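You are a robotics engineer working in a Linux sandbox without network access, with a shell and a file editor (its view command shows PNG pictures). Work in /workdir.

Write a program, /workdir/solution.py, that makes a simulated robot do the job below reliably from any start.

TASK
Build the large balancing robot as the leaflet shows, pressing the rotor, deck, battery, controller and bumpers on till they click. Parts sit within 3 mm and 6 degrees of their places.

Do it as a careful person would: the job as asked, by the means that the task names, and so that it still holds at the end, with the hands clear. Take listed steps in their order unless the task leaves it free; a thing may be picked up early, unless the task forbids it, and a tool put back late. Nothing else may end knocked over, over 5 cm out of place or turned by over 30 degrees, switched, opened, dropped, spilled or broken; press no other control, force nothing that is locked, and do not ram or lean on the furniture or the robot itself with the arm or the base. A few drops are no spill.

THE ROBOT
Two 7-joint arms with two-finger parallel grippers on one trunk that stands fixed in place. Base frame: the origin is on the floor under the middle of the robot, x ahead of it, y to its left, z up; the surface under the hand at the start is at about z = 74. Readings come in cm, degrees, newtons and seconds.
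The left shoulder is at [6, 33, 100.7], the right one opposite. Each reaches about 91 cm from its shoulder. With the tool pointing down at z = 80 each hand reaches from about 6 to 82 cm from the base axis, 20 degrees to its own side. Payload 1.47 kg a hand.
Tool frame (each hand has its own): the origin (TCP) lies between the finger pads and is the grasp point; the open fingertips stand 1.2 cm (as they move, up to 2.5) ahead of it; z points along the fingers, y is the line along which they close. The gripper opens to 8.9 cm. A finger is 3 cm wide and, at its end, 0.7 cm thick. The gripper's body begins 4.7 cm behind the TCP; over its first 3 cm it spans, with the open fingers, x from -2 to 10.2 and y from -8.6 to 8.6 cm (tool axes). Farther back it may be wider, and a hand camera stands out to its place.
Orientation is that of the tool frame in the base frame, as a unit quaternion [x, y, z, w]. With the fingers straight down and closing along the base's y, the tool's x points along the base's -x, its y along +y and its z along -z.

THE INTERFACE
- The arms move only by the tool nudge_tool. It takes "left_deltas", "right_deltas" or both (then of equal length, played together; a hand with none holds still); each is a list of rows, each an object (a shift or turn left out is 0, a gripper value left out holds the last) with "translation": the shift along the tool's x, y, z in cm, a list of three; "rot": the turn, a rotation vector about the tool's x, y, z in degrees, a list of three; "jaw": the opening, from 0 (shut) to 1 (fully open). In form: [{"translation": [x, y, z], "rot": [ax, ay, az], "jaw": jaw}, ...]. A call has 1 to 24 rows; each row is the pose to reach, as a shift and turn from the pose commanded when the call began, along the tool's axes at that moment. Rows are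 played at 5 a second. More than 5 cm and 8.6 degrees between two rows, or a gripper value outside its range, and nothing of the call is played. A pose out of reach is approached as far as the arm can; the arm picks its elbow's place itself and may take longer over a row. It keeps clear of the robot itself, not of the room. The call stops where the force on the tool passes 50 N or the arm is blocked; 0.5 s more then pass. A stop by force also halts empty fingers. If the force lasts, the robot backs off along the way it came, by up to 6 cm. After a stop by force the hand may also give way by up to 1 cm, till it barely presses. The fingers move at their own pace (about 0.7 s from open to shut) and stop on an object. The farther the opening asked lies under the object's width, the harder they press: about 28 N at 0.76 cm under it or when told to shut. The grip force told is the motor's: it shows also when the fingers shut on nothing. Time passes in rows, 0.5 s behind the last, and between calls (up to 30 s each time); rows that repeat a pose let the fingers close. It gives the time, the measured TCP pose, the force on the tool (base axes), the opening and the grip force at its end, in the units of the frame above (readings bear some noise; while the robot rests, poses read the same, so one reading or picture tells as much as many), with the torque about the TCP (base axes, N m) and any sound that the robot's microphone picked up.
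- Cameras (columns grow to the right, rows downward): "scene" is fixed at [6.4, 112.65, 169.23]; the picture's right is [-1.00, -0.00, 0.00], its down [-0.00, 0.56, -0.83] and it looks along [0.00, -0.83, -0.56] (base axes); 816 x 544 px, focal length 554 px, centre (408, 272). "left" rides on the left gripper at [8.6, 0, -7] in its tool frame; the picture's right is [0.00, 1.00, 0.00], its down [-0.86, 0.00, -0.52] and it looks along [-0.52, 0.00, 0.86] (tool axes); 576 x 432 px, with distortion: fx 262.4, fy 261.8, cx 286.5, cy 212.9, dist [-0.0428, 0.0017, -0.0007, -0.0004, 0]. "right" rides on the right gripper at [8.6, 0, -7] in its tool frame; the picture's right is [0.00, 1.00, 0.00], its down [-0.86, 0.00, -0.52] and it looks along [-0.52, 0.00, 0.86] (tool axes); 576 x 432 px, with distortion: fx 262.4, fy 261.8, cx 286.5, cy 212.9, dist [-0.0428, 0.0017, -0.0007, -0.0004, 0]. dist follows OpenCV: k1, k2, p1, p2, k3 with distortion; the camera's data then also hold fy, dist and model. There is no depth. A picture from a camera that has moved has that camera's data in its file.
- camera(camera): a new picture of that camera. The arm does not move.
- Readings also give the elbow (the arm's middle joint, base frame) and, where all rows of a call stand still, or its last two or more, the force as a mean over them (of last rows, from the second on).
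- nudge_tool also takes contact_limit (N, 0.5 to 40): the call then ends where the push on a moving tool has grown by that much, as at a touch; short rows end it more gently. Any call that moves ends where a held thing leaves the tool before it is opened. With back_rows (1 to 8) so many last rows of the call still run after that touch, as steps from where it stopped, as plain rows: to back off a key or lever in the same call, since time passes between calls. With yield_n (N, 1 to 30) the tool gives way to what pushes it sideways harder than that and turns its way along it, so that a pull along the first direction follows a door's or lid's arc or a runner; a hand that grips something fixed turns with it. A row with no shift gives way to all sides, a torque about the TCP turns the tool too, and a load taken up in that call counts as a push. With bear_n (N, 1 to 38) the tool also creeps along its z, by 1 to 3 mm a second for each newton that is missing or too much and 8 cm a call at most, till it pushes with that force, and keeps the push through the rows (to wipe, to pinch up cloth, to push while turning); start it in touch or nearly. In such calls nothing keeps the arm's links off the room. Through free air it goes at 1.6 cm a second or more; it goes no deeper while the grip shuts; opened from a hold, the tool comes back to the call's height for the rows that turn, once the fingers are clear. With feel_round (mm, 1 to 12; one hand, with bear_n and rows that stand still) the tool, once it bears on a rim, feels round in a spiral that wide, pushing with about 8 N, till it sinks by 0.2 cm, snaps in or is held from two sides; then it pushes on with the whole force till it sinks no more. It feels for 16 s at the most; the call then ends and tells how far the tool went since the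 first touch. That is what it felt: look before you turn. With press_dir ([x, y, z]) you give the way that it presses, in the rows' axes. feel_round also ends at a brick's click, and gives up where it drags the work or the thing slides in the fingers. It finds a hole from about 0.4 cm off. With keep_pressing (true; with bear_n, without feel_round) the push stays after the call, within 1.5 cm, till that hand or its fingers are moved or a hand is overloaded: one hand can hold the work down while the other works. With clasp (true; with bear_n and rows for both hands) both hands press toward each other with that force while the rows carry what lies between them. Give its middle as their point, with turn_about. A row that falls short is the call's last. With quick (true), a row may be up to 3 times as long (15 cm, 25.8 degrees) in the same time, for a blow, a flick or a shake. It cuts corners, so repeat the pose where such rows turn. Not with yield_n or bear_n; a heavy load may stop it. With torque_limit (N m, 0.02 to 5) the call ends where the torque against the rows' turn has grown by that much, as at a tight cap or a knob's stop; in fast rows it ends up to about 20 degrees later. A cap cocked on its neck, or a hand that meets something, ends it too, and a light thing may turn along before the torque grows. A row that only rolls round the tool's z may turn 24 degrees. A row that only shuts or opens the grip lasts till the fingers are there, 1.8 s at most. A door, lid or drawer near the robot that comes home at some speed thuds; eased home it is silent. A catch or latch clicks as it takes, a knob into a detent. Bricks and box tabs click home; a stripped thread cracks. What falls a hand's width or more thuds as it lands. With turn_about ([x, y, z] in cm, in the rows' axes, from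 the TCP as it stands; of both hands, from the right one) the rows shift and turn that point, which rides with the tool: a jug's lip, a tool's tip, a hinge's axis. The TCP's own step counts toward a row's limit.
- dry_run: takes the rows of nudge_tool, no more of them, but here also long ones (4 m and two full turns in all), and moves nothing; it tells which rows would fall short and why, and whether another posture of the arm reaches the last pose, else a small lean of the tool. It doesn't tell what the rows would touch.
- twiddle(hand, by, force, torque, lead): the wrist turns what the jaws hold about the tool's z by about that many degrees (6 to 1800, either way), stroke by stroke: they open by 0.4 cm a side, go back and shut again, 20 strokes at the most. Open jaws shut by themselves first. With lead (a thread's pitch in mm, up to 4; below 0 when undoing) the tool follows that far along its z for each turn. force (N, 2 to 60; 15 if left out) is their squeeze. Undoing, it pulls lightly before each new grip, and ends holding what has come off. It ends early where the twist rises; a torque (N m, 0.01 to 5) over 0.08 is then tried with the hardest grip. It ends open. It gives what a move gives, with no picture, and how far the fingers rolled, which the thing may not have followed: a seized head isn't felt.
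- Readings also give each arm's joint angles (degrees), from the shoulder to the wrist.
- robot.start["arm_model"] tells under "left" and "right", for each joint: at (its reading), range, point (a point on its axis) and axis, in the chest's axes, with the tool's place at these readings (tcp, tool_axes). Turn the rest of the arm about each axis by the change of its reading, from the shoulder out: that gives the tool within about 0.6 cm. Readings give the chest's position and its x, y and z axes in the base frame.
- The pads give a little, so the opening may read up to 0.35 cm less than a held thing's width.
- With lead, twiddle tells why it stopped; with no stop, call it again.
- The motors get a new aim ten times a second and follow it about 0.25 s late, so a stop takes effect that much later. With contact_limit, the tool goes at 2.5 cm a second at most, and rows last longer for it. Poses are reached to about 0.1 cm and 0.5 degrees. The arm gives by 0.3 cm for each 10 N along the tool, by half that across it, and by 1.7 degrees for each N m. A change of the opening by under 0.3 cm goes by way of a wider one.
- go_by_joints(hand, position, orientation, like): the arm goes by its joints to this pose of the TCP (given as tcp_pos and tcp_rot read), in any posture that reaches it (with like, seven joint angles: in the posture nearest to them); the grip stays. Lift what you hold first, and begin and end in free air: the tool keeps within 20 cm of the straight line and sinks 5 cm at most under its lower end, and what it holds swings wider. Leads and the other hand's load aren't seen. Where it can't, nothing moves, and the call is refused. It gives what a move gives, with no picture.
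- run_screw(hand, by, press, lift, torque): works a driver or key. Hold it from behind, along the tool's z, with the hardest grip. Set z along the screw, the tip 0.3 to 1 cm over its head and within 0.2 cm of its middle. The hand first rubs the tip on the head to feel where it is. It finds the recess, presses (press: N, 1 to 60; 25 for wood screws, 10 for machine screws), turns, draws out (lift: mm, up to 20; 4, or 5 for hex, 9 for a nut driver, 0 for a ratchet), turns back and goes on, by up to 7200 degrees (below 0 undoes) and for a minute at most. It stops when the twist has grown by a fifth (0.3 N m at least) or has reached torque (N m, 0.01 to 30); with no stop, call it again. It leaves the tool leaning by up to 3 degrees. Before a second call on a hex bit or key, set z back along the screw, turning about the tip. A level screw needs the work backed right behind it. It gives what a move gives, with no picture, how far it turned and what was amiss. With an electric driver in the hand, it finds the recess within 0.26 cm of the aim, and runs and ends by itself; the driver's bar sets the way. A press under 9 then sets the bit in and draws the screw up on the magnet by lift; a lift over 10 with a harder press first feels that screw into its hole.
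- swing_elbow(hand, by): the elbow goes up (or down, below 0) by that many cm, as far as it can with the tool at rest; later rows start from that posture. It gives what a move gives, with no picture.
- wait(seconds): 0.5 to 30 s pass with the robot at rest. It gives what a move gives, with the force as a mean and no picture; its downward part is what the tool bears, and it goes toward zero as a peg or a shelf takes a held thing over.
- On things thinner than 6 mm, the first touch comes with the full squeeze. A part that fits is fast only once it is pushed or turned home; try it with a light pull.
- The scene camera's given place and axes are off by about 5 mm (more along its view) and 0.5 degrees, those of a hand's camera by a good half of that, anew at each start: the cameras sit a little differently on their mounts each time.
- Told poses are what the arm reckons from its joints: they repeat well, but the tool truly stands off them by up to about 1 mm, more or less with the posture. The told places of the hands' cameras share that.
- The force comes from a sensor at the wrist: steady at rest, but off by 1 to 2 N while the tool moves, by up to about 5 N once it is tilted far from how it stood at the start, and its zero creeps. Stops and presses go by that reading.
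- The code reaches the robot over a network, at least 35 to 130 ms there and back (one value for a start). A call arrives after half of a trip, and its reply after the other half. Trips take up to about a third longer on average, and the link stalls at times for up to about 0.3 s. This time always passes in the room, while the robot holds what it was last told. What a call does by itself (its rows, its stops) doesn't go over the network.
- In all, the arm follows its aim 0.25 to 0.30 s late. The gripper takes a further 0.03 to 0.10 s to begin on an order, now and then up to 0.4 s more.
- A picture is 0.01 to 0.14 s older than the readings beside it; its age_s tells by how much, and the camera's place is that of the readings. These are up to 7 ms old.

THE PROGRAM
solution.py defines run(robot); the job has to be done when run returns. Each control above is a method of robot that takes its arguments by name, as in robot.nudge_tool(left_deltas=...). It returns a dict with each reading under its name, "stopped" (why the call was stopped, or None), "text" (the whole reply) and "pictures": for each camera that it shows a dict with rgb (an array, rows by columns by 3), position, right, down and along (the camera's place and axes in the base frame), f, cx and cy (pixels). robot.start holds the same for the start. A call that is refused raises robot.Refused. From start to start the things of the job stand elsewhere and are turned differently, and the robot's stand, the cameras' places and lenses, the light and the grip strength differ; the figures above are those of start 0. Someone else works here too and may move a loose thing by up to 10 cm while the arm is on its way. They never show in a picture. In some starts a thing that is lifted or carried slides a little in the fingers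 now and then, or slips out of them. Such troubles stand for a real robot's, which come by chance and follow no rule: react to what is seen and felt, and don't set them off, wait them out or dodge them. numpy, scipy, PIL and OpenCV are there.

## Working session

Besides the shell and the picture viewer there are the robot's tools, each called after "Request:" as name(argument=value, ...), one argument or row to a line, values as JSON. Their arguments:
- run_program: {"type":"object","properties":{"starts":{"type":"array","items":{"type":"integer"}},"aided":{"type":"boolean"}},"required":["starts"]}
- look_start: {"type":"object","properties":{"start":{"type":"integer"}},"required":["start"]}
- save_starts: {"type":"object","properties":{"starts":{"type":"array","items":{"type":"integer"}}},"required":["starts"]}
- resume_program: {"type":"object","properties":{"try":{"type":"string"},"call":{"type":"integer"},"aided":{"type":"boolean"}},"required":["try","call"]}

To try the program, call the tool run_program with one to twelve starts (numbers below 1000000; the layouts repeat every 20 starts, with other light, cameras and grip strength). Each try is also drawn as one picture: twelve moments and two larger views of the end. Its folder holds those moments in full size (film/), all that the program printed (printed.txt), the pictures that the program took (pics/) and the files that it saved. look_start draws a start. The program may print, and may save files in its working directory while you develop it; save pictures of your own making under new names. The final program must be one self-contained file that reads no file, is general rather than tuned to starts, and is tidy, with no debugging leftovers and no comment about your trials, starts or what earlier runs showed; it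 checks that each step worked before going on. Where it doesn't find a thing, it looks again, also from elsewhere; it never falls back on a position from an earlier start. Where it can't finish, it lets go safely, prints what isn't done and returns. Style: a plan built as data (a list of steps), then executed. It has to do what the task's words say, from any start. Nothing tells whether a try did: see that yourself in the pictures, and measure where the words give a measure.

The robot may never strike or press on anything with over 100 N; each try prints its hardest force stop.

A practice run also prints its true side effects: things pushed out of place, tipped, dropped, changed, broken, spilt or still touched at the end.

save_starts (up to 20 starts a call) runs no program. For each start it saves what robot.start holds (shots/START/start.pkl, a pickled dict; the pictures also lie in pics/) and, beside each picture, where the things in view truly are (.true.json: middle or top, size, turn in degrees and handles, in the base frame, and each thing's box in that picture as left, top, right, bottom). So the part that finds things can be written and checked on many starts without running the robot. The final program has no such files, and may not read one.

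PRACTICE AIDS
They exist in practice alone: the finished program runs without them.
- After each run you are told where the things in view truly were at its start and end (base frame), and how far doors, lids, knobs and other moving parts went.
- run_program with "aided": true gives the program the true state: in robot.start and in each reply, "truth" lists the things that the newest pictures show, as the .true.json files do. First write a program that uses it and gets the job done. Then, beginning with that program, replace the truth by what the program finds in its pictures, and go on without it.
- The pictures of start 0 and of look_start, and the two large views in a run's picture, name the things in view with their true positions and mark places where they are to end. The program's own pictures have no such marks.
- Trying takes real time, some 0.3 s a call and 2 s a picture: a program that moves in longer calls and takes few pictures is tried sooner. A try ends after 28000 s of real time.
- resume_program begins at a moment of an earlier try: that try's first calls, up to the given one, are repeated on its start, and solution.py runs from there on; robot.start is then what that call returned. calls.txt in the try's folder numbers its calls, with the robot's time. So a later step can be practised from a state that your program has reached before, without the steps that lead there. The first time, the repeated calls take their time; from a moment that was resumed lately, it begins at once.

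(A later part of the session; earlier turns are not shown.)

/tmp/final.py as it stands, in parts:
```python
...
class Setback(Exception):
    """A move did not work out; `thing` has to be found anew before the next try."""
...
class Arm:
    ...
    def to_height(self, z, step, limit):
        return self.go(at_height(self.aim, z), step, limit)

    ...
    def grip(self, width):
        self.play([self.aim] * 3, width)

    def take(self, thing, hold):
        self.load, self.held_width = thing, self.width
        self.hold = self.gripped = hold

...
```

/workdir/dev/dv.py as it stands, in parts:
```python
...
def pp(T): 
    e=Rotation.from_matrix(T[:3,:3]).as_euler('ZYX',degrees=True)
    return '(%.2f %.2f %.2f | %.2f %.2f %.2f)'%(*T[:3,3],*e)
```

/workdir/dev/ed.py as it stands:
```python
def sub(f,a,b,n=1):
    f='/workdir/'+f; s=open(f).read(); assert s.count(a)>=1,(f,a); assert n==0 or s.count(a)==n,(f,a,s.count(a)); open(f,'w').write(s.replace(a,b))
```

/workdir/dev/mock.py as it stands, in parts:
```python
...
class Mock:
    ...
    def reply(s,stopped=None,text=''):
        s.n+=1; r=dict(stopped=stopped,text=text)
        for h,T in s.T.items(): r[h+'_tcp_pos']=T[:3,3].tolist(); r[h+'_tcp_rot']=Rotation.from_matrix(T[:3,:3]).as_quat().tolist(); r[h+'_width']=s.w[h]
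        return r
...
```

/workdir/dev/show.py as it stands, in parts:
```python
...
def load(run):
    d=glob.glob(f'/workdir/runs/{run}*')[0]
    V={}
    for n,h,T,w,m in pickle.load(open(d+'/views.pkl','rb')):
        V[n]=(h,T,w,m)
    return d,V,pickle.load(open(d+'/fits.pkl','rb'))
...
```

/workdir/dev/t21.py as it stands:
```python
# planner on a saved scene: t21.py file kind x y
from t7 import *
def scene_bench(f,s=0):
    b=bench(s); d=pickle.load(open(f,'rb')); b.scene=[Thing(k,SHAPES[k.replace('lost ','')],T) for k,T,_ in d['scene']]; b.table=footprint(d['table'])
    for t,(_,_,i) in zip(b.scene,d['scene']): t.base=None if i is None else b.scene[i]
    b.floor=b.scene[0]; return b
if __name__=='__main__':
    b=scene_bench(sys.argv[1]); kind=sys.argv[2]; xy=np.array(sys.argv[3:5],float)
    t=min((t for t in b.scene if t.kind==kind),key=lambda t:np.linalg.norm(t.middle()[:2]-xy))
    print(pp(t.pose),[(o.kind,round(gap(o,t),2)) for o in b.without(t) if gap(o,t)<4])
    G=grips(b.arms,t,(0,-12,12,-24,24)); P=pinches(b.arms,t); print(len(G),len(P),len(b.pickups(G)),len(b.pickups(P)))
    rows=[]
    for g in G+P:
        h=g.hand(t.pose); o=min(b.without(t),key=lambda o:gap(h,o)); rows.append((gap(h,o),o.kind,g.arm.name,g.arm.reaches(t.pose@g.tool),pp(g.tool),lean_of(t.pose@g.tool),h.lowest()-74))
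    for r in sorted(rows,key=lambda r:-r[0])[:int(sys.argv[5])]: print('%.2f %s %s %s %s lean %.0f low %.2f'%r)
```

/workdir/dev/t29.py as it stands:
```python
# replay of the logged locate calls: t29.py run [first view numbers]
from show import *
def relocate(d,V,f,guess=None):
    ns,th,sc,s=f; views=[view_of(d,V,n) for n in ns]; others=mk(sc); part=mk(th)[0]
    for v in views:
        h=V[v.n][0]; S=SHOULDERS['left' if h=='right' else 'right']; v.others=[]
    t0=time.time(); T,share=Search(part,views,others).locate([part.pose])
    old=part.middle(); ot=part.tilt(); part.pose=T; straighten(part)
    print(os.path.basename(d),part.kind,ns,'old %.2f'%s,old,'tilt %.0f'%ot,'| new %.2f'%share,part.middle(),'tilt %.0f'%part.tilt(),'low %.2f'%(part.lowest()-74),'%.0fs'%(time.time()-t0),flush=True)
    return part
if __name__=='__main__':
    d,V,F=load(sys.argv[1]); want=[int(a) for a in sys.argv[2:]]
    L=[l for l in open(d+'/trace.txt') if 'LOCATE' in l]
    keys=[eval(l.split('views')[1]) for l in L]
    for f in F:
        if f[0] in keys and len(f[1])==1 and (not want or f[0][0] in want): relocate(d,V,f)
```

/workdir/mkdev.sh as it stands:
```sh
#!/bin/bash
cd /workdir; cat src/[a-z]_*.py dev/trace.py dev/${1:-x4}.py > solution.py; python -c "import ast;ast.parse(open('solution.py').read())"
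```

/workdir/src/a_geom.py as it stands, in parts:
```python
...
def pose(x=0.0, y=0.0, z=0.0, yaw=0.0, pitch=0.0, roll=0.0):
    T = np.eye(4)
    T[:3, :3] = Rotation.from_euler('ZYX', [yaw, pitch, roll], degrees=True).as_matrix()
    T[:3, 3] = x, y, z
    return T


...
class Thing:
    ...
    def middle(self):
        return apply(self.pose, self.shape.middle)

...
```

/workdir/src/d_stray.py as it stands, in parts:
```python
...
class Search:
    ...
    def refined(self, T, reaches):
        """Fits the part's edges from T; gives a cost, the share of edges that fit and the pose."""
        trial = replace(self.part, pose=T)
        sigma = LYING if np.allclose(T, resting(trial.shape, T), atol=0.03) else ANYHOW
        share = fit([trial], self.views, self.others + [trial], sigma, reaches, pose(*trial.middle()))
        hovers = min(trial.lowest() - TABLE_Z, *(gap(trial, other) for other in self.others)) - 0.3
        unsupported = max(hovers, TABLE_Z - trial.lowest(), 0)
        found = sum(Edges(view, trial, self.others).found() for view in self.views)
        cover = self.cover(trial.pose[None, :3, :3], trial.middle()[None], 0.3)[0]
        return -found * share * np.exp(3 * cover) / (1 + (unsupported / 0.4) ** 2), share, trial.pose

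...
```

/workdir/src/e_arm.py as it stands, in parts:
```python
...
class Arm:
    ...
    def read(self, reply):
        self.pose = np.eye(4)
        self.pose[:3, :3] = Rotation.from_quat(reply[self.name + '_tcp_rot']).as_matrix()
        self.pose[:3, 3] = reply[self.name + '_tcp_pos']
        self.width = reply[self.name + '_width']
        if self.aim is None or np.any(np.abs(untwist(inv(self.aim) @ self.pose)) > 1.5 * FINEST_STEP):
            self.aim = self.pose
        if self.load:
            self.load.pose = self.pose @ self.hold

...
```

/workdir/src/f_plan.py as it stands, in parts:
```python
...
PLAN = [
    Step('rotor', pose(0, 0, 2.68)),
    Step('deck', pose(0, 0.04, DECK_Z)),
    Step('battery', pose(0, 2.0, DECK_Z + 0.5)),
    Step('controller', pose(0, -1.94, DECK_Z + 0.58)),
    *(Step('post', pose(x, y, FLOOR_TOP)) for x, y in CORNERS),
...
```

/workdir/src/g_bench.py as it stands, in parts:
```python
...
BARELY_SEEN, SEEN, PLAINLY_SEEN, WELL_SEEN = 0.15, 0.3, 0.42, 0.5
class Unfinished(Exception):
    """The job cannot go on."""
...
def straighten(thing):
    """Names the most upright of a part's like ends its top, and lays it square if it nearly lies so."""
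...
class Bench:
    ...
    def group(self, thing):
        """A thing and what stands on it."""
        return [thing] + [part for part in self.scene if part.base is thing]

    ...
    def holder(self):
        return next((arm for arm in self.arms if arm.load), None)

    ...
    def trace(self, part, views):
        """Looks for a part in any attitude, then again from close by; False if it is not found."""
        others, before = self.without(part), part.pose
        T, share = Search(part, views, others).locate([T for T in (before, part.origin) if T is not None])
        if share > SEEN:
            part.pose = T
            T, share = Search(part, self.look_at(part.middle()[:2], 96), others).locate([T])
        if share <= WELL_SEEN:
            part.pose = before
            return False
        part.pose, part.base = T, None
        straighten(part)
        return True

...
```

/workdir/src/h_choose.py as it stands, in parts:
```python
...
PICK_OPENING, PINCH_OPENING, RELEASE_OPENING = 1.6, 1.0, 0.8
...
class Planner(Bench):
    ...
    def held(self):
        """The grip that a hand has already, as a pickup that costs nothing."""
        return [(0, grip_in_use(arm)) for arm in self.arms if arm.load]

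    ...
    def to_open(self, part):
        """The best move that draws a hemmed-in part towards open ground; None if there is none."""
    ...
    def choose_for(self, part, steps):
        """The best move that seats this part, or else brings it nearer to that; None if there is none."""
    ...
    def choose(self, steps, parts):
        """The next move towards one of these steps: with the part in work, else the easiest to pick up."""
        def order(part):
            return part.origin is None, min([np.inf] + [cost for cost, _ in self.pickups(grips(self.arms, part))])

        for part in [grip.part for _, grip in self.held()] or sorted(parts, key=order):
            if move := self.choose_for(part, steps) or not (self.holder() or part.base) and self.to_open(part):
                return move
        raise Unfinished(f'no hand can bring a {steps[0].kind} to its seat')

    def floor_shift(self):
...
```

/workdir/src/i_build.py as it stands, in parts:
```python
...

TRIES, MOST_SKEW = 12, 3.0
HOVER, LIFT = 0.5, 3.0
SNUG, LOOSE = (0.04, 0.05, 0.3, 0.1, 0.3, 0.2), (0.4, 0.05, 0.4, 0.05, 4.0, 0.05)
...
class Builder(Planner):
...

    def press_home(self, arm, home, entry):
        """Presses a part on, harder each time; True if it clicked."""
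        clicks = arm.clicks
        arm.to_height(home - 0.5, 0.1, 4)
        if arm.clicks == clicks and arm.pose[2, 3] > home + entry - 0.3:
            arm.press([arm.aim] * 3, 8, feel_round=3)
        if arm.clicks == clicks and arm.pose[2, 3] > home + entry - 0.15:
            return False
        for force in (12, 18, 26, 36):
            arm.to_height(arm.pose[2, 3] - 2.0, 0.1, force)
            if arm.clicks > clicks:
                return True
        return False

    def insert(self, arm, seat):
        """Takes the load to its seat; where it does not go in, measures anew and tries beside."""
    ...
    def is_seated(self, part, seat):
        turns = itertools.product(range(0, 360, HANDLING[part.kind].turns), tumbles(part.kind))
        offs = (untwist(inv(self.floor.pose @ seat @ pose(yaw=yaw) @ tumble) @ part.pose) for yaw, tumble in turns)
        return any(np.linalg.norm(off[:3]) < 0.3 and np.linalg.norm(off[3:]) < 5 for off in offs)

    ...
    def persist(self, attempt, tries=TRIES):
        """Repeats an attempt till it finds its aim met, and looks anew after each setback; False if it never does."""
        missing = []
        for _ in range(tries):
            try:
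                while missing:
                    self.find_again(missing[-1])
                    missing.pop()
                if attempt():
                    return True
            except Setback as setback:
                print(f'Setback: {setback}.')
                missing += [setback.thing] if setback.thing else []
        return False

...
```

```bash
cd /workdir; sed -n '586,665p' runs/031_start207/trace.txt | cut -c1-190; echo ...; sed -n '797,822p' runs/031_start207/trace.txt | cut -c1-190
```

```text
== MOVE bumper right from (62.46 -23.18 74.00 | -105.18 0.00 0.00) grip (0.00 0.00 2.65 | 90.00 0.00 180.00) w 2.19 seat (-6.50 -6.50 13.98 | 0.00 0.00 0.00) real 1847
  #420 r t=838 joints -> [62.45, -23.15, 92.95] [10 22 -1 95  0 63 25] Fz -0.2 w 3.0
  #421 r t=840 n=3 [0. 0. 0.] jaw 3.0 -> [62.45, -23.17, 92.95] F [-0.1, -1.4, -0.1] w 3.0
  #422 r t=846 n=8 [-0.   0.  12.1] {'lim': 6} -> [62.47, -23.15, 80.9] F [-0.7, -1.2, 0.1] w 3.0
  #423 r look
     fit bumper x1 v1 share 0.73 (62.51 -23.11 73.99 | -105.18 0.00 0.00) moved [-0.09  0.03 -0.01 -0.    0.    0.  ]
  #424 r t=847 n=3 [ 0.03 -0.09  1.51] {'lim': 6} -> [62.48, -23.16, 79.36] F [-0.5, -1.3, 0.2] w 3.0
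  #425 r t=849 n=4 [-0.    0.    2.17] {'lim': 5} -> [62.51, -23.14, 77.22] F [-0.5, -0.9, 0.3] w 3.0
  #426 r t=850 n=5 [ 0.  -0.   0.6] {'lim': 4} -> [62.55, -23.15, 76.69] F [0.0, -1.3, -0.2] w 3.0
  #427 r t=852 n=3 [0. 0. 0.] jaw 0.0 -> [62.55, -23.15, 76.69] F [-0.1, -1.3, -0.1] w 2.13
  #428 r t=854 n=7 [ 0.   -0.   -3.05] {'lim': 15} -> [62.49, -23.18, 79.71] F [-0.2, -0.8, 0.0] w 2.13
  #429 r t=855 n=6 [  0.     0.07 -16.51] -> [62.5, -23.18, 96.18] F [-0.9, -1.2, -0.9] w 2.13
  #430 r t=858 joints -> [39.78, 10.29, 96.16] [50 15  2 98  0 66 -2] Fz -0.3 w 2.13
  #431 r look
     fit floor x15 v1 share 0.62 (48.67 11.70 73.98 | -35.97 -0.04 0.24) moved [-0.01 -0.06 -0.02  0.24 -0.04  0.15]
     hold True 0.1s shares [0.67 0.67]  vs gripped [-0.   -0.01  0.01  0.    0.    0.  ] foot [-0.   -0.01  0.01]
  #432 r t=862 n=6 [-0.15  0.    4.03] {'lim': 6} -> [39.56, 10.26, 92.16] F [-0.6, -1.5, -0.1] w 2.13
  #433 r look
     fit floor x15 v1 share 0.57 (48.71 11.67 73.98 | -35.92 -0.15 0.28) moved [ 0.05 -0.01 -0.02  0.28 -0.15  0.05]
     hold True 0.1s shares [0.8 0.8]  vs gripped [ 0.    0.01  0.01 -0.    0.    0.  ] foot [0.   0.01 0.01]
  #434 r t=867 n=22 [-0.01 -0.    2.06] {'lim': 4} -> [39.61, 10.27, 90.82] F [0.7, -0.3, -1.9] w 2.13 heard: snap CONTACT row 18
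  #435 r t=870 n=21 [-0.01  0.01  2.  ] {'lim': 12} -> [39.6, 10.27, 90.81] F [-0.4, -1.2, 0.0] w 2.13 CONTACT row 8 
  #436 r t=871 n=3 [0. 0. 0.] jaw 2.9 -> [39.6, 10.27, 90.82] F [-0.7, -0.8, 0.0] w 2.89
  #437 r t=872 n=4 [ 0.    0.   -5.21] -> [39.51, 10.22, 96.02] F [-0.3, -1.5, -0.1] w 2.89
== MOVE bumper right from (67.58 -34.17 74.00 | -98.67 0.00 -0.00) grip (0.00 0.00 2.65 | 90.00 0.00 180.00) w 2.19 seat (-6.50 6.50 13.98 | 0.00 0.00 0.00) real 1915
  #438 r t=875 joints -> [67.64, -34.0, 93.07] [-1 30  0 82  0 68  7] Fz 0.3 w 2.89
  #439 r t=877 n=3 [0. 0. 0.] jaw 3.0 -> [67.54, -34.15, 93.06] F [-0.5, -1.3, -0.4] w 3.0
  #440 r t=883 n=8 [-0.    0.07 12.14] {'lim': 6} -> [67.56, -34.26, 80.94] F [-0.7, -1.3, 0.1] w 3.0
  #441 r look
     fit bumper x1 v1 share 0.76 (67.67 -34.14 74.00 | -98.67 0.00 0.00) moved [-0.04  0.08  0.    0.    0.    0.  ]
  #442 r t=884 n=3 [ 0.08 -0.04  1.5 ] {'lim': 6} -> [67.68, -34.24, 79.37] F [0.0, -0.9, -0.1] w 3.0
  #443 r t=886 n=4 [0.   0.   2.17] {'lim': 5} -> [67.65, -34.24, 77.24] F [-0.7, -1.3, -0.2] w 3.0
  #444 r t=887 n=5 [ 0.  -0.   0.6] {'lim': 4} -> [67.64, -34.26, 76.62] F [-0.6, -1.2, 0.1] w 3.0
  #445 r t=889 n=3 [0. 0. 0.] jaw 0.0 -> [67.64, -34.26, 76.63] F [-0.6, -1.2, 0.2] w 2.13
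  #446 r t=891 n=6 [ 0.   -0.   -2.98] {'lim': 15} -> [67.62, -34.25, 79.63] F [-0.4, -1.1, -0.2] w 2.13
  #447 r t=893 n=6 [ -0.03   0.11 -16.87] -> [67.65, -34.27, 96.5] F [-0.2, -1.0, -0.8] w 2.13
  #448 r t=894 joints -> [47.14, 20.81, 96.46] [52 48  1 46 -1 86 -1] Fz 0.3 w 2.13
  #449 r look
     fit floor x16 v1 share 0.68 (48.63 11.79 73.95 | -36.02 0.09 0.29) moved [-0.13  0.06 -0.05  0.29  0.09 -0.11]
     hold True 0.2s shares [0.37 0.37]  vs gripped [-0.    0.01 -0.2  -0.   -0.01  0.  ] foot [-0.    0.01 -0.2 ]
  #450 r t=898 n=6 [ 0.01 -0.1   4.55] {'lim': 6} -> [47.11, 20.83, 91.91] F [-0.4, -1.5, 0.2] w 2.13
  #451 r look
     fit floor x16 v1 share 0.64 (48.61 11.80 73.94 | -36.16 0.07 0.35) moved [-0.02 -0.   -0.06  0.35  0.07 -0.13]
     hold False 0.1s shares [0.   0.43]  vs gripped [-0.    0.01 -0.2  -0.   -0.01  0.  ] foot [-0.    0.01 -0.2 ]
  #452 r t=904 n=22 [-0.    0.    2.06] {'lim': 4} -> [47.15, 20.81, 90.61] F [-0.6, -1.4, 0.8] w 2.13 CONTACT row 18
  #453 r t=907 n=21 [0. 0. 2.] {'lim': 12} -> [47.14, 20.81, 90.61] F [-0.7, -1.5, 1.2] w 2.13 CONTACT row 11
  #454 r t=910 n=21 [ 0.   -0.01  2.  ] {'lim': 18} -> [47.15, 20.82, 90.61] F [-1.4, -2.2, 1.3] w 2.13 CONTACT row 16
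  #455 r t=915 n=21 [ 0.01 -0.01  2.  ] {'lim': 26} -> [47.15, 20.84, 90.6] F [-2.3, -3.2, 2.1] w 2.13 CONTACT row 21
  #456 r t=920 n=22 [-0.01 -0.01  2.  ] {'lim': 36} -> [47.21, 20.89, 90.6] F [-5.8, -8.8, 24.7] w 2.13
  #457 r t=922 n=4 [ 0.01  0.01 -1.35] {'lim': 6} -> [47.21, 20.85, 90.61] F [-3.3, -4.8, 9.0] w 2.13
  #458 r look
     fit floor x16 v1 share 0.63 (48.63 11.82 73.96 | -36.44 0.11 0.18) moved [ 0.    0.03 -0.04  0.18  0.11 -0.28]
     hold True 0.2s shares [0.48 0.49]  vs gripped [ 0.   -0.01  0.06  0.    0.01  0.  ] foot [ 0.   -0.01  0.06]
  #459 r t=925 n=3 [ 0.    0.   -1.59] {'lim': 6} -> [47.17, 20.81, 91.53] F [-0.9, -1.1, 0.1] w 2.13
  #460 r t=926 n=2 [ 0.07  0.05 -0.67] {'lim': 6} -> [47.3, 20.82, 92.2] F [-0.5, -1.0, -0.4] w 2.13
  #461 r t=930 n=22 [0.   0.   2.05] {'lim': 4} -> [47.22, 20.81, 90.64] F [-1.0, -1.1, 0.7] w 2.13 CONTACT row 21
  #462 r t=934 n=22 [0.   0.01 2.  ] {'lim': 12} -> [47.2, 20.81, 90.64] F [-0.9, -1.1, 0.3] w 2.13 CONTACT row 12
  #463 r t=937 n=21 [-0.01 -0.01  2.  ] {'lim': 18} -> [47.22, 20.84, 90.63] F [-3.2, -2.6, 1.8] w 2.13 CONTACT row 15
  #464 r t=942 n=21 [ 0.   -0.01  2.  ] {'lim': 26} -> [47.3, 20.94, 90.62] F [-8.6, -7.7, 25.1] w 2.13
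  #465 r t=947 n=21 [-0.01 -0.02  2.  ] {'lim': 36} -> [47.42, 21.14, 90.62] F [-10.3, -9.6, 46.7] w 2.13
  #466 r t=948 n=5 [ 0.03  0.03 -1.58] {'lim': 6} -> [47.33, 21.0, 90.6] F [-9.3, -8.0, 30.3] w 2.13
  #467 r look
     fit floor x16 v1 share 0.65 (48.67 11.95 73.98 | -36.81 0.15 0.02) moved [-0.05  0.12 -0.02  0.02  0.15 -0.37]
     hold True 0.2s shares [0.48 0.48]  vs gripped [ 0.    0.    0.05 -0.    0.01  0.  ] foot [0.01 0.   0.05]
  #468 r t=951 n=3 [ 0.02  0.02 -1.61] {'lim': 6} -> [47.32, 20.9, 90.61] F [-6.0, -3.7, 12.0] w 2.13
  #469 r t=952 n=3 [ 0.12  0.11 -1.6 ] {'lim': 6} -> [47.5, 20.81, 91.34] F [-2.2, -0.3, 0.0] w 2.13
  #470 r t=953 n=2 [ 0.08 -0.1  -0.87] {'lim': 6} -> [47.52, 20.99, 92.26] F [-0.2, -1.1, -0.4] w 2.13
  #471 r t=954 n=1 [-0.03  0.02  0.  ] -> [47.51, 20.87, 92.22] F [-0.5, -1.1, -0.4] w 2.13
  #472 r t=955 n=1 [ 0.04 -0.03 -0.  ] -> [47.5, 20.98, 92.24] F [-0.1, -1.1, -0.5] w 2.13
  #473 r t=958 n=22 [0.01 0.01 2.05] {'lim': 4} -> [47.46, 20.99, 91.31] F [-1.2, -0.7, 0.6] w 2.13 CONTACT row 14
  #474 r t=961 n=22 [0.01 0.01 2.  ] {'lim': 12} -> [47.38, 20.97, 91.15] F [-2.7, -2.6, 1.3] w 2.13 CONTACT row 12
  #475 r t=966 n=22 [0.02 0.01 2.  ] {'lim': 18} -> [47.36, 20.98, 90.62] F [-4.3, -3.9, 2.1] w 2.13 CONTACT row 22
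  #476 r t=971 n=21 [ 0.01 -0.    2.  ] {'lim': 26} -> [47.48, 21.14, 90.64] F [-8.6, -7.7, 24.9] w 2.13
  #477 r t=976 n=22 [-0.   -0.01  2.  ] {'lim': 36} -> [47.66, 21.41, 90.65] F [-10.1, -8.9, 47.6] w 2.13
  #478 r t=978 n=5 [ 0.03  0.02 -1.56] {'lim': 6} -> [47.53, 21.21, 90.62] F [-9.1, -8.1, 30.4] w 2.13
  #479 r look
     fit floor x16 v1 share 0.66 (48.69 12.06 74.01 | -37.45 0.12 -0.32) moved [-0.04  0.1   0.01 -0.31  0.12 -0.64]
     hold True 0.2s shares [0.44 0.44]  vs gripped [ 0.    0.    0.06 -0.    0.01  0.  ] foot [0.   0.   0.06]
  #480 r t=980 n=3 [ 0.01  0.01 -1.59] {'lim': 6} -> [47.45, 21.05, 90.6] F [-6.2, -5.3, 12.2] w 2.13
  #481 r t=982 n=3 [ 0.19 -0.13 -1.61] {'lim': 6} -> [47.48, 21.09, 90.96] F [-3.3, -3.5, -2.2] w 2.13
...
== MOVE bumper left from (38.22 0.07 74.00 | -47.66 0.00 0.00) grip (0.00 -0.00 2.65 | -60.00 0.00 180.00) w 2.19 seat (-6.50 6.50 13.98 | 90.00 0.00 0.00) real 3582
  #583 l t=1255 joints -> [38.18, 0.03, 92.97] [ 36   1   9 122   0  57 -62] Fz 0.4 w 8.83
  #584 l t=1256 n=3 [0. 0. 0.] jaw 3.0 -> [38.2, 0.03, 93.07] F [0.4, -0.5, 0.4] w 3.0
  #585 l t=1262 n=8 [ 0.    0.   12.09] {'lim': 6} -> [38.2, 0.05, 80.89] F [0.5, -0.4, 0.4] w 3.0
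  #586 l look
     fit bumper x1 v1 share 0.90 (38.18 0.08 74.00 | -47.66 -0.00 0.00) moved [-0.03 -0.02 -0.    0.   -0.    0.  ]
  #587 l t=1263 n=3 [0.   0.04 1.5 ] {'lim': 6} -> [38.15, 0.1, 79.39] F [0.5, -0.3, 0.4] w 3.0
  #588 l t=1265 n=4 [-0.   -0.    2.17] {'lim': 5} -> [38.17, 0.06, 77.21] F [0.3, -0.1, 0.3] w 3.0
  #589 l t=1266 n=6 [0.  0.  0.6] {'lim': 4} -> [38.15, 0.08, 76.7] F [0.6, -0.2, -0.1] w 3.0
  #590 l t=1268 n=3 [0. 0. 0.] jaw 0.0 -> [38.15, 0.08, 76.7] F [0.7, -0.1, 0.1] w 2.13
  #591 l t=1270 n=7 [ 0.   -0.   -3.05] {'lim': 15} -> [38.16, 0.05, 79.77] F [0.2, -0.3, 0.1] w 2.13
  #592 l t=1272 n=6 [  0.03   0.01 -16.58] -> [38.12, 0.08, 96.3] F [0.3, -0.3, 0.2] w 2.13
  #593 l t=1274 joints -> [47.1, 21.21, 96.23] [ 17  -7  -1 126   0  62   9] Fz 0.2 w 2.13
  #594 l look
     fit floor x16 v1 share 0.68 (48.37 12.17 74.03 | -36.76 0.02 0.16) moved [-0.11 -0.02  0.03  0.16  0.02 -0.09]
     hold True 0.1s shares [0.35 0.36]  vs gripped [-0.  0.  0.  0. -0.  0.] foot [-0.  0.  0.]
  #595 l t=1278 n=5 [-0.09 -0.03  3.99] {'lim': 6} -> [47.1, 21.2, 92.29] F [0.3, -0.3, 0.2] w 2.13
  #596 l look
     fit floor x16 v1 share 0.62 (48.38 12.16 74.02 | -36.76 0.05 0.20) moved [ 0.02 -0.    0.02  0.2   0.05  0.  ]
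     hold True 0.1s shares [0.66 0.66]  vs gripped [-0.    0.05 -0.02 -0.01 -0.    0.  ] foot [-0.    0.05 -0.02]
  #597 l t=1283 n=22 [0.01 0.   2.08] {'lim': 4} -> [47.06, 21.22, 90.83] F [0.1, 0.2, -0.6] w 2.13 heard: snap CONTACT row 19
  #598 l t=1286 n=21 [0.02 0.   2.  ] {'lim': 12} -> [47.06, 21.22, 90.83] F [0.0, 0.0, 0.7] w 2.13 CONTACT row 9 
  #599 l t=1287 n=3 [0. 0. 0.] jaw 2.9 -> [47.06, 21.22, 90.83] F [0.5, -0.5, 0.5] w 2.89
  #600 l t=1288 n=4 [-0.    0.   -5.25] -> [47.02, 21.26, 96.08] F [0.5, -0.1, 0.4] w 2.89
== MOVE bumper right from (63.22 -9.20 74.00 | -97.25 0.00 0.00) grip (0.00 0.00 2.50 | 90.00 0.00 180.00) w 2.19 spot (38.85 -0.55 74.00 | 30.00 0.00 0.00) real 3658
  #601 l t=1293 joints -> [32.12, 51.94, 105.95] [-35 -31  -1 130   0  80   0] Fz 0.1 w 2.89
```

```bash
cd /workdir; python - <<'E'
import glob,re,collections
C=collections.Counter()
for f in sorted(glob.glob('runs/0[23][0-9]_*/trace.txt')):
    kind=None
    for l in open(f):
        if l.startswith('== MOVE'): kind=l.split()[2]
        if 'heard' in l and ('snap' in l or 'click' in l):
            m=re.search(r"'lim': (\d+)",l); C[kind,m.group(1) if m else 'press' if 'bear' in l else 'other']+=1
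for k in sorted(C,key=str): print(k,C[k])
E
```

```text
('battery', '12') 21
('battery', 'press') 1
('bumper', '12') 19
('bumper', '4') 67
('controller', 'press') 23
('deck', '12') 13
('deck', '18') 3
('deck', '4') 7
('rotor', '12') 6
('rotor', '4') 17
```

```bash
cd /workdir; python - <<'E'
import sys; sys.path.insert(0,'dev')
from ed import sub
sub('src/g_bench.py','if share <= WELL_SEEN:\n            part.pose = before','if share < PLAINLY_SEEN:\n            part.pose = before')
sub('src/d_stray.py','np.exp(3 * cover)','np.exp(4 * cover)')
sub('src/i_build.py','''        for force in (12, 18, 26, 36):
            arm.to_height(arm.pose[2, 3] - 2.0, 0.1, force)
            if arm.clicks > clicks:
                return True
        return False
''','''        for force in 12, 18, 20, 26:
            if force == 20 and arm.pose[2, 3] < home + 0.3:
                self.grip_higher(arm, 0.3)
            arm.to_height(arm.pose[2, 3] - 2.2, 0.1, force)
            if arm.clicks > clicks:
                return True
        return False
''')
sub('src/i_build.py','''    def press_home(self, arm, home, entry):
''','''    def grip_higher(self, arm, by):
        """Shifts the fingers up a load that rests in its seat, so that they do not touch down before it."""
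        arm.grip(arm.held_width + RELEASE_OPENING)
        arm.to_height(arm.pose[2, 3] + by, 0.1, 6)
        arm.grip(0)
        arm.take(arm.load, pose(z=by) @ arm.hold)

    def press_home(self, arm, home, entry):
''')
sub('src/h_choose.py','''        for part in [grip.part for _, grip in self.held()] or sorted(parts, key=order):
            if move := self.choose_for(part, steps) or not (self.holder() or part.base) and self.to_open(part):
                return move
        raise Unfinished(f'no hand can bring a {steps[0].kind} to its seat')
''','''        parts = [grip.part for _, grip in self.held()] or sorted(parts, key=order)
        for part in parts:
            if move := self.choose_for(part, steps) or not (self.holder() or part.base) and self.to_open(part):
                return move
        raise Setback(f'no hand can bring a {steps[0].kind} to its seat', None if self.holder() else parts[0])
''')
E
grep -n "def tumbles" -B3 -A3 src/f_plan.py | head -5; cat dev/mock.py | head -70
```

```text
82-]
83-
84-
85:def tumbles(kind):
86-    """The turns end over end, in its own frame, after which a part is the same again."""
# smoke test: a kinematic mock robot with no physics; pictures are blank and fits are stubbed
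from t7 import *
class Mock:
    class Refused(Exception): pass
    def __init__(s,start): s.start=start; s.T={h:Arm(s,h).pose for h in('left','right')}; s.w={'left':8.88,'right':8.88}; s.n=0
    def reply(s,stopped=None,text=''):
        s.n+=1; r=dict(stopped=stopped,text=text)
        for h,T in s.T.items(): r[h+'_tcp_pos']=T[:3,3].tolist(); r[h+'_tcp_rot']=Rotation.from_matrix(T[:3,:3]).as_quat().tolist(); r[h+'_width']=s.w[h]
        return r
    def camera(s,camera):
        C=s.T[camera]@CAMERA_MOUNT; p=dict(s.start['pictures'][camera]); p.update(right=C[:3,0],down=C[:3,1],along=C[:3,2]); return dict(pictures={camera:p})
    def go_by_joints(s,hand,position,orientation,like):
        T=np.eye(4); T[:3,:3]=Rotation.from_quat(orientation).as_matrix(); T[:3,3]=position; s.T[hand]=T; return s.reply()
    def nudge_tool(s,left_deltas=None,right_deltas=None,**k):
        h='left' if left_deltas else 'right'; rows=left_deltas or right_deltas; assert len(rows)<=24; r=rows[-1]
        s.T[h]=s.T[h]@twist(np.r_[r['translation'],r['rot']])
        if 'jaw' in r: s.w[h]=r['jaw']*8.88 or s.expect
        a=s.b.arms[h=='left']
        if a.load and s.seat is not None and 'contact_limit' in k:
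            d=(s.b.floor.pose@s.seat)[2,3]-(s.T[h]@a.hold)[2,3]
            if d>0: s.T[h]=raised(s.T[h],d); return s.reply('contact','heard: snap')
        if a.load and 'contact_limit' in k:
            d=74-replace(a.load,pose=s.T[h]@a.hold).lowest()
            if d>0: s.T[h]=raised(s.T[h],d); return s.reply('contact')
        return s.reply()
import dv
G=Builder.pick.__globals__
G['fit']=lambda *a,**k:0.95
import itertools as it; SK=it.cycle([5,0,4,5,0,0,0,0]); Builder.skew=lambda *a:next(SK)
for st in map(int,sys.argv[1:]):
    b0=bench(st); m=Mock(b0.arms[0].robot.start); b=Builder(m); b.scene,b.table,b.floor=b0.scene,b0.table,b0.floor; m.b=b; m.seat=None
    co=Builder.close_on; ins=Builder.insert
    def close_on(grip,where): m.expect=grip.width; return co(b,grip,where)
    def insert(arm,seat): m.seat=seat; ins(b,arm,seat); m.seat=None
    b.close_on=close_on; b.insert=insert
    if st==5:
        t=[t for t in b.scene if t.kind=='battery'][0]; t.pose=resting(t.shape,t.pose@pose(roll=90))
    b.persist(b.prepare); steps=list(PLAN)
    while steps: steps.remove(b.build([q for q in steps if q.kind==steps[0].kind]))
    b.let_go(); print(st,'calls',m.n)
```

```bash
cd /workdir/dev; cat > o_tmp.py <<'E'
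from t21 import *
b=scene_bench('../runs/031_start204/scene_0274.pkl' if os.path.exists('../runs/031_start204/scene_0274.pkl') else '')
b.__class__=Builder
posts=[t for t in b.scene if t.kind=='post']; print([(pp(t.pose),t.base.kind if t.base else None) for t in posts])
t=[t for t in posts if t.base is None]
t=t[0]; T=pickle.load(open('/tmp/post.pkl','rb')); t.pose=pose(-0.34,-0.46)@T; straighten(t); print(t.middle())
steps=[s for s in PLAN if s.kind=='post' and not any(p.base is b.floor and b.is_seated(p,s.seat) for p in posts)]
t0=time.time(); m=b.choose(steps,[t]); print(m.grip.arm.name,pp(t.pose@m.grip.tool),m.grip.width,pp(m.goal),m.step,m.taker and pp(m.taker.tool),time.time()-t0)
E
export OMP_NUM_THREADS=1; (python mock.py 3 5 > /tmp/a.log 2>&1 &); python o_tmp.py; python t29.py 031_start204 238 246; python t29.py 021_start44 669 677; cat /tmp/a.log
```

```text
[('(44.31 5.24 75.58 | 173.52 0.00 0.00)', 'floor'), ('(30.79 11.18 73.24 | 55.87 -0.00 87.02)', None), ('(45.77 18.16 75.58 | -6.48 0.00 0.00)', 'floor'), ('(58.69 16.69 75.58 | -6.48 0.00 0.00)', 'floor')]
[35.523  7.523 74.785]
right (36.80 6.65 76.88 | 145.59 -0.00 180.00) 1.6 (42.89 -4.28 103.87 | 180.00 -15.00 45.00) None (-0.00 0.00 10.30 | 180.00 0.00 180.00) 1.837886095046997
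031_start204 post [238, 240, 242, 244] old 0.74 [35.637  7.882 73.765] tilt 90 | new 0.72 [35.935  7.978 74.785] tilt 90 low 0.00 7s
031_start204 post [246, 248, 250, 252] old 0.70 [35.794  7.785 73.557] tilt 93 | new 0.61 [35.521  7.523 74.785] tilt 90 low 0.00 7s
021_start44 bumper [669, 671, 673, 675] old 0.62 [42.642  6.915 75.099] tilt 81 | new 0.64 [42.631  6.868 74.712] tilt 0 low 0.00 10s
021_start44 bumper [677, 679, 681, 683] old 0.66 [42.465  6.758 74.941] tilt 77 | new 0.57 [42.344  6.816 75.102] tilt 90 low 0.00 10s
3 calls 369
5 calls 335
```

```bash
cd /workdir; sed -n '1,4p;60,63p' runs/031_start202/calls.txt | cut -c1-260; cat src/[a-z]_*.py > /tmp/final.py; awk 'length>120' /tmp/final.py | wc -l; python -m pyflakes /tmp/final.py 2>&1 | head; for s in 202 204 205 206 207 209; do tail -1 runs/031_start$s/trace.txt | cut -c1-40; done
```

```text
1 3.5 s go_by_joints
2 5.5 s go_by_joints
3 5.5 s camera
4 8.1 s go_by_joints
60 150.4 s camera
61 151.8 s nudge_tool
62 153.2 s nudge_tool
63 154.8 s nudge_tool
0
python3.13: No module named pyflakes
END real 1853 floor (34.54 5.14 74.00 | 
END real 1359 floor (51.50 10.97 74.00 |
END real 2014 floor (46.71 6.38 74.00 | 
END real 1878 floor (46.53 14.01 74.00 |
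END real 3785 floor (48.38 12.23 74.00 |
END real 2006 floor (42.29 0.96 74.00 | 
```

```bash
cd /workdir; python - <<'E'
import glob,re
for f in sorted(glob.glob('runs/02[0-9]_*/trace.txt')+glob.glob('runs/03*/trace.txt')):
    t=0; steps=[]; kind=None; t0=0; n=0; bad=False; pend=False
    for l in open(f):
        m=re.search(r' t=(\d+)',l)
        if m: t=int(m.group(1))
        if l.startswith('== MOVE'):
            if pend and not bad: steps.append((t-t0,n,kind)); t0=t; n=0
            if kind is None: t0=t
            kind=l.split()[2]; n+=1; bad=False; pend=' seat ' in l
        if l.startswith('!!'): bad=True
    print(f[5:-10],t,sorted(steps)[-3:],'last',(t-t0,n,kind))
E
```

```text
020_start21 1055 [(84, 2, 'bumper'), (93, 2, 'deck'), (107, 2, 'rotor')] last (88, 2, 'bumper')
020_start35 1150 [(128, 2, 'rotor'), (144, 3, 'battery'), (185, 6, 'drive')] last (45, 1, 'bumper')
020_start39 1188 [(89, 2, 'bumper'), (98, 2, 'controller'), (145, 2, 'top')] last (89, 2, 'bumper')
021_start44 1763 [(167, 3, 'plain'), (176, 4, 'drive'), (183, 3, 'top')] last (93, 2, 'bumper')
021_start47 1725 [(146, 2, 'top'), (157, 3, 'plain'), (157, 4, 'post')] last (140, 2, 'bumper')
021_start49 2469 [(156, 3, 'controller'), (163, 3, 'drive'), (210, 4, 'post')] last (897, 25, 'bumper')
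022_start45 1088 [(193, 3, 'post'), (222, 3, 'bumper'), (229, 3, 'bumper')] last (225, 3, 'bumper')
022_start46 1192 [(159, 3, 'bumper'), (168, 3, 'bumper'), (185, 3, 'post')] last (371, 9, 'bumper')
022_start56 1015 [(134, 2, 'post'), (250, 4, 'bumper'), (253, 7, 'bumper')] last (49, 1, 'bumper')
023_start0 44 [] last (44, 0, None)
024_start0 21 [] last (21, 0, None)
025_start100 36 [] last (36, 0, None)
026_start100 249 [] last (249, 0, None)
026_start120 278 [] last (278, 0, None)
026_start140 258 [] last (258, 0, None)
027_start28 992 [(56, 1, 'plain'), (57, 1, 'plain'), (149, 3, 'rotor')] last (84, 2, 'bumper')
027_start30 866 [(52, 1, 'plain'), (53, 1, 'plain'), (73, 1, 'rotor')] last (84, 2, 'bumper')
027_start31 1175 [(114, 2, 'plain'), (116, 2, 'drive'), (214, 4, 'rotor')] last (38, 1, 'bumper')
027_start32 1011 [(55, 1, 'plain'), (86, 2, 'bumper'), (88, 2, 'rotor')] last (85, 2, 'bumper')
027_start34 889 [(52, 1, 'plain'), (52, 1, 'plain'), (73, 1, 'rotor')] last (87, 2, 'bumper')
027_start37 828 [(52, 1, 'plain'), (53, 1, 'plain'), (71, 1, 'rotor')] last (43, 1, 'bumper')
028_start0 295 [] last (295, 0, None)
028_start100 282 [] last (282, 0, None)
029_start30 1132 [] last (1132, 0, None)
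030_start58 3300 [(133, 3, 'post'), (160, 2, 'rotor'), (406, 5, 'deck')] last (2259, 24, 'top')
030_start62 2912 [(241, 5, 'post'), (311, 5, 'drive'), (1316, 17, 'top')] last (43, 1, 'bumper')
030_start63 1358 [(115, 2, 'bumper'), (258, 5, 'rotor'), (345, 2, 'top')] last (110, 5, 'bumper')
030_start65 119 [] last (119, 0, None)
030_start72 1975 [(172, 3, 'rotor'), (191, 5, 'drive'), (229, 3, 'controller')] last (746, 13, 'top')
030_start76 3631 [(336, 5, 'controller'), (606, 9, 'drive'), (1742, 14, 'top')] last (40, 1, 'bumper')
031_start202 872 [(66, 1, 'plain'), (69, 1, 'rotor'), (91, 2, 'controller')] last (39, 1, 'bumper')
031_start204 608 [(47, 1, 'deck'), (114, 2, 'rotor'), (138, 3, 'battery')] last (112, 2, 'post')
031_start205 933 [(71, 1, 'plain'), (73, 1, 'rotor'), (124, 2, 'top')] last (41, 1, 'bumper')
031_start206 898 [(52, 1, 'plain'), (73, 1, 'rotor'), (109, 1, 'plain')] last (38, 1, 'bumper')
031_start207 1373 [(84, 1, 'plain'), (121, 2, 'drive'), (416, 3, 'bumper')] last (85, 2, 'bumper')
031_start209 873 [(66, 1, 'plain'), (68, 1, 'plain'), (71, 1, 'rotor')] last (39, 1, 'bumper')
```

```bash
cd /workdir; python - <<'E'
import sys; sys.path.insert(0,'dev')
from ed import sub
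sub('src/e_arm.py',"        self.width = reply[self.name + '_width']\n","        self.width, self.clock = reply[self.name + '_width'], reply['time_s']\n")
sub('src/i_build.py','TRIES, MOST_SKEW = 12, 3.0\n','TRIES, PATIENCE_S = 12, 700\nMOST_SKEW = 3.0\n')
sub('src/i_build.py','''        missing = []
        for _ in range(tries):
            try:
''','''        missing, deadline = [], self.arms[0].clock + PATIENCE_S
        for _ in itertools.takewhile(lambda _: self.arms[0].clock < deadline, range(tries)):
            try:
''')
sub('dev/mock.py',"r=dict(stopped=stopped,text=text)","r=dict(stopped=stopped,text=text,time_s=s.n*2.0)")
E
python - <<'E'
import pickle; d=pickle.load(open('/workdir/shots/3/start.pkl','rb')); print(d['time_s'])
E
cd dev; python mock.py 3; cd ..; ./mkdev.sh x4; python -c "import solution; print('ok')"; rm -f trace.txt
```

```text
0.0
3 calls 369
ok
```

Request:
run_program(
  starts=[220,201,203,208,210,211,212,213,215,216,218,219],
  aided=false,
)

```text
start 220: the simulator could not run this start; take another

start 201: the simulator could not run this start; take another

start 203: the simulator could not run this start; take another

start 208: the simulator could not run this start; take another

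start 210: the simulator could not run this start; take another

start 211: the simulator could not run this start; take another

start 212: the simulator could not run this start; take another

start 213: the simulator could not run this start; take another

start 215: the simulator could not run this start; take another

start 216: the simulator could not run this start; take another

start 218: the simulator could not run this start; take another

start 219: the simulator could not run this start; take another
```

```bash
cd /workdir; ls -lat runs | head -8; ls runs/032* 2>/dev/null | head; df -h /workdir /tmp | cat; free -m | head -2; ps aux --sort=-%cpu | head -4 | cut -c1-160; wc -c solution.py; du -sh /workdir
```

```text
total 340
drwxr-xr-x  4 agent agent 4096 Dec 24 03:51 032_start211
drwxr-xr-x  4 agent agent 4096 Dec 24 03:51 032_start208
drwxr-xr-x  4 agent agent 4096 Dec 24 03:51 032_start212
drwxr-xr-x 85 agent agent 4096 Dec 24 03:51 .
drwxr-xr-x  4 agent agent 4096 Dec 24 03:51 032_start213
drwxr-xr-x  4 agent agent 4096 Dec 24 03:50 032_start220
drwxr-xr-x  4 agent agent 4096 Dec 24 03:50 032_start215
runs/032_start201:
pics
printed.txt
solution.py
trace.txt

runs/032_start203:
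pics
printed.txt
solution.py
Filesystem      Size  Used Avail Use% Mounted on
/dev/vda        252G  4.0G   78G   5% /
/dev/vda        252G  4.0G   78G   5% /
               total        used        free      shared  buff/cache   available
Mem:            3984         339        3687          13         162        3645
USER       PID %CPU %MEM    VSZ   RSS TTY      STAT START   TIME COMMAND
root         1  0.3  0.3  67664 14748 ?        S<Ll Dec23   3:40 /process_api --firecracker-init --addr 0.0.0.0:2024 --max-ws-buffer-size 32768 --block-local-co
root     12807  0.1  0.0      0     0 ?        I    04:03   0:00 [kdamond.0]
105537 solution.py
2.6G	/workdir
```

```bash
cd /workdir; for d in runs/032_*; do echo "$d pics $(ls $d/pics | wc -l) printed $(wc -c < $d/printed.txt) trace $(wc -l < $d/trace.txt) $(stat -c %y $d/trace.txt | cut -c12-19) :: $(tail -1 $d/trace.txt | cut -c1-110)"; done; cat runs/032_*/printed.txt | head -20; dmesg 2>/dev/null | tail -8
```

```text
runs/032_start201 pics 38 printed 0 trace 43 03:53:55 ::   found rotor share 0.78 (42.89 28.64 73.98 | -86.98 -0.00 0.00) scores [0.19 0.17 0.17 0.17 0.16 0.16 0.16 0.
runs/032_start203 pics 38 printed 0 trace 43 03:53:59 ::   found rotor share 0.66 (44.69 5.43 73.99 | -97.91 -0.00 -0.00) scores [0.2  0.19 0.18 0.17 0.17 0.17 0.17 0.
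runs/032_start208 pics 38 printed 0 trace 43 04:03:41 ::   found rotor share 0.76 (36.68 -9.82 74.01 | -77.29 0.00 -0.00) scores [0.19 0.19 0.19 0.18 0.18 0.18 0.18 0.
runs/032_start210 pics 38 printed 0 trace 45 03:55:19 ::   found post rack share 0.83 (38.03 35.77 73.97 | -90.44 0.02 0.02) scores [0.47 0.47 0.41 0.39 0.32 0.32 0.32
runs/032_start211 pics 38 printed 0 trace 43 04:03:38 ::   found rotor share 0.77 (27.75 0.63 74.00 | -80.86 -0.00 -0.00) scores [0.2  0.2  0.18 0.18 0.18 0.18 0.18 0.
runs/032_start212 pics 38 printed 0 trace 43 04:03:35 ::   found rotor share 0.82 (52.26 -13.10 74.00 | -93.00 -0.00 -0.00) scores [0.19 0.19 0.19 0.19 0.18 0.18 0.18 
runs/032_start213 pics 38 printed 0 trace 43 03:55:31 ::   found rotor share 0.83 (26.36 -21.13 74.00 | -86.35 0.00 -0.00) scores [0.18 0.17 0.17 0.17 0.17 0.16 0.16 0
runs/032_start215 pics 38 printed 0 trace 43 03:54:05 ::   found rotor share 0.69 (33.05 3.40 73.98 | -99.81 -0.00 0.00) scores [0.2  0.17 0.17 0.17 0.16 0.16 0.15 0.4
runs/032_start216 pics 38 printed 0 trace 45 03:55:32 ::   found post rack share 0.84 (50.09 25.90 73.99 | -79.95 0.01 0.01) scores [0.49 0.48 0.38 0.38 0.32 0.31 0.3 
runs/032_start218 pics 38 printed 0 trace 45 03:55:31 ::   found post rack share 0.89 (56.96 31.88 73.99 | -98.58 0.03 0.01) scores [0.49 0.46 0.41 0.36 0.34 0.34 0.31
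runs/032_start219 pics 38 printed 0 trace 45 04:03:44 ::   found post rack share 0.88 (54.82 36.01 73.98 | -92.30 0.02 0.02) scores [0.46 0.46 0.38 0.37 0.3  0.29 0.29
runs/032_start220 pics 38 printed 0 trace 43 03:54:09 ::   found rotor share 0.79 (35.32 -8.00 73.98 | -76.92 0.00 -0.00) scores [0.2  0.18 0.18 0.17 0.17 0.17 0.16 0.
```

```bash
cd /workdir; sed -n 60,120p src/d_find.py; cat dev/t27.py
```

```text
class Survey:
    """Several views laid over one another on level planes above the table."""

    def __init__(self, views):
        self.views = views
        self.maps, self.planes = {}, {}
        self.open = []
        for view in views:
            height, width = view.image.shape[:2]
            pixels = np.stack(np.meshgrid(np.arange(2, width, 4), np.arange(2, height, 4)), -1)
            depth = cast(view.hands(), view.pose[:3, 3], view.rays(pixels))[0]
            free = cv2.erode(np.isinf(depth).reshape(pixels.shape[:2]).astype(np.float32), np.ones((3, 3)))
            self.open.append(cv2.resize(free, (width, height)))

    def plane(self, height):
        if height not in self.planes:
            grid = np.dstack([GRID, np.full(GRID.shape[:2], TABLE_Z + height)])
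            self.planes[height] = []
            for view, free in zip(self.views, self.open):
                pixels = view.project(grid.reshape(-1, 3)).reshape(GRID.shape)
                nearness = (40 / np.linalg.norm(grid - view.pose[:3, 3], axis=-1)) ** 4
                weight = view.sample(pixels, free) * view.inside(pixels) * nearness
                self.planes[height].append((view.sample(pixels), weight.astype(np.float32)))
        return self.planes[height]

    def map(self, colour, height):
        if (colour, height) not in self.maps:
            plane = self.plane(height)
            total = sum(likeness(rgb, colour) * weight for rgb, weight in plane)
            self.maps[colour, height] = np.float32(total / (sum(weight for _, weight in plane) + 0.01))
        return self.maps[colour, height]

    def table(self):
        """The room above the table."""
        green = cv2.erode(np.uint8(self.map(COLOUR_ID['table'], 0) > 0.4), np.ones((5, 5)))
        _, labels, stats, _ = cv2.connectedComponentsWithStats(green)
        large = 1 + np.flatnonzero(stats[1:, cv2.CC_STAT_AREA] * CELL ** 2 > 100)
        return footprint(GRID[np.isin(labels, large)])

    def matches(self, things, turns, allowed, count):
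        """The best places for the things by their colours, as (score, change of pose)."""
        layers = sketch(things)
        radius = max(np.linalg.norm(spots, axis=1).max() for spots, _ in layers.values())
        half = int(radius / CELL) + 1
        colours = len({colour for colour, _ in layers})
        best, best_yaw = np.zeros((2, *GRID.shape[:2]))
        for yaw in np.arange(-turns / 2, turns / 2, min(15, 45 / radius)):
            score = 1.0
            for (colour, height), (spots, weight) in layers.items():
                kernel = np.zeros((2 * half + 1,) * 2, np.float32)
                cells = np.round(spots @ pose(yaw=yaw)[:2, :2].T / CELL).astype(int) + half
                np.add.at(kernel, tuple(cells.T), 1 / len(spots))
                share = cv2.filter2D(self.map(colour, height), -1, kernel, borderType=cv2.BORDER_CONSTANT)
                score *= (np.maximum(share, 0) + 0.01) ** (weight * len(spots) / colours)
            best_yaw[score > best] = yaw
            best = np.maximum(best, score)
        peaks = np.argwhere((best == cv2.dilate(best, np.ones((7, 7)))) & (best > 0.1) & allowed)
        peaks = peaks[np.argsort(-best[tuple(peaks.T)])[:count]]
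        return [(best[i, j], pose(*GRID[i, j], TABLE_Z, best_yaw[i, j]) @ inv(ground(things[0])))
                for i, j in peaks]
from t25 import *
import dv
for run in sys.argv[1:]:
    d=glob.glob(f'/workdir/runs/{run}*')[0]; TR=truth_of(d); b=B(d); t0=time.time(); notes=[]
    def bf(things,changes,views,others,sigma,reaches):
        res=[]
        for w,c in changes:
            trial=[replace(t,pose=c@t.pose) for t in things]
            s=fit(trial,views,others+trial,sigma,reaches); res.append((w*s,s,trial))
        res.sort(key=lambda r:-r[0]); k=things[0].kind; T=res[0][2][0].pose
        sym={'top':90,'battery':180,'post rack':180,'rotor':1,'bumper':1}.get(k,360)
        def same(U):
            o=untwist(inv(T)@U); return np.linalg.norm(o[:2])<1.5 and abs((o[5]+sym/2)%sym-sym/2)<12
        r=next((r for r in res if not same(r[2][0].pose)),None)
        if k!='bumper': notes.append('%s %.2f/%.2f(%.2f)'%(k[:4],res[0][1],r[1] if r else 0,r[0]/res[0][0] if r else 0))
        return res[0][1],[t.pose for t in res[0][2]]
    dv.best_fit=bf
    try: b.survey(); res='ok'
    except Unfinished as e: res=str(e)
    err=[]
    for t in b.scene:
        if t.kind in ('floor','top','deck','battery','controller','rotor','post'):
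            c=min(TR[t.kind],key=lambda c:np.hypot(*(t.middle()[:2]-c[:2]))); sym={'top':90,'battery':180,'post':90,'rotor':0.01}.get(t.kind,360)
            err.append((np.hypot(*(t.middle()[:2]-c[:2])),abs((yaw_of(t.pose)-c[2]+sym/2)%sym-sym/2),t.kind))
    print(os.path.basename(d),res,'%.0fs'%(time.time()-t0),'worst %.2f %s'%max(err)[::2],'%.1f %s'%max(e[1:] for e in err),'|',' '.join(notes),flush=True)
```

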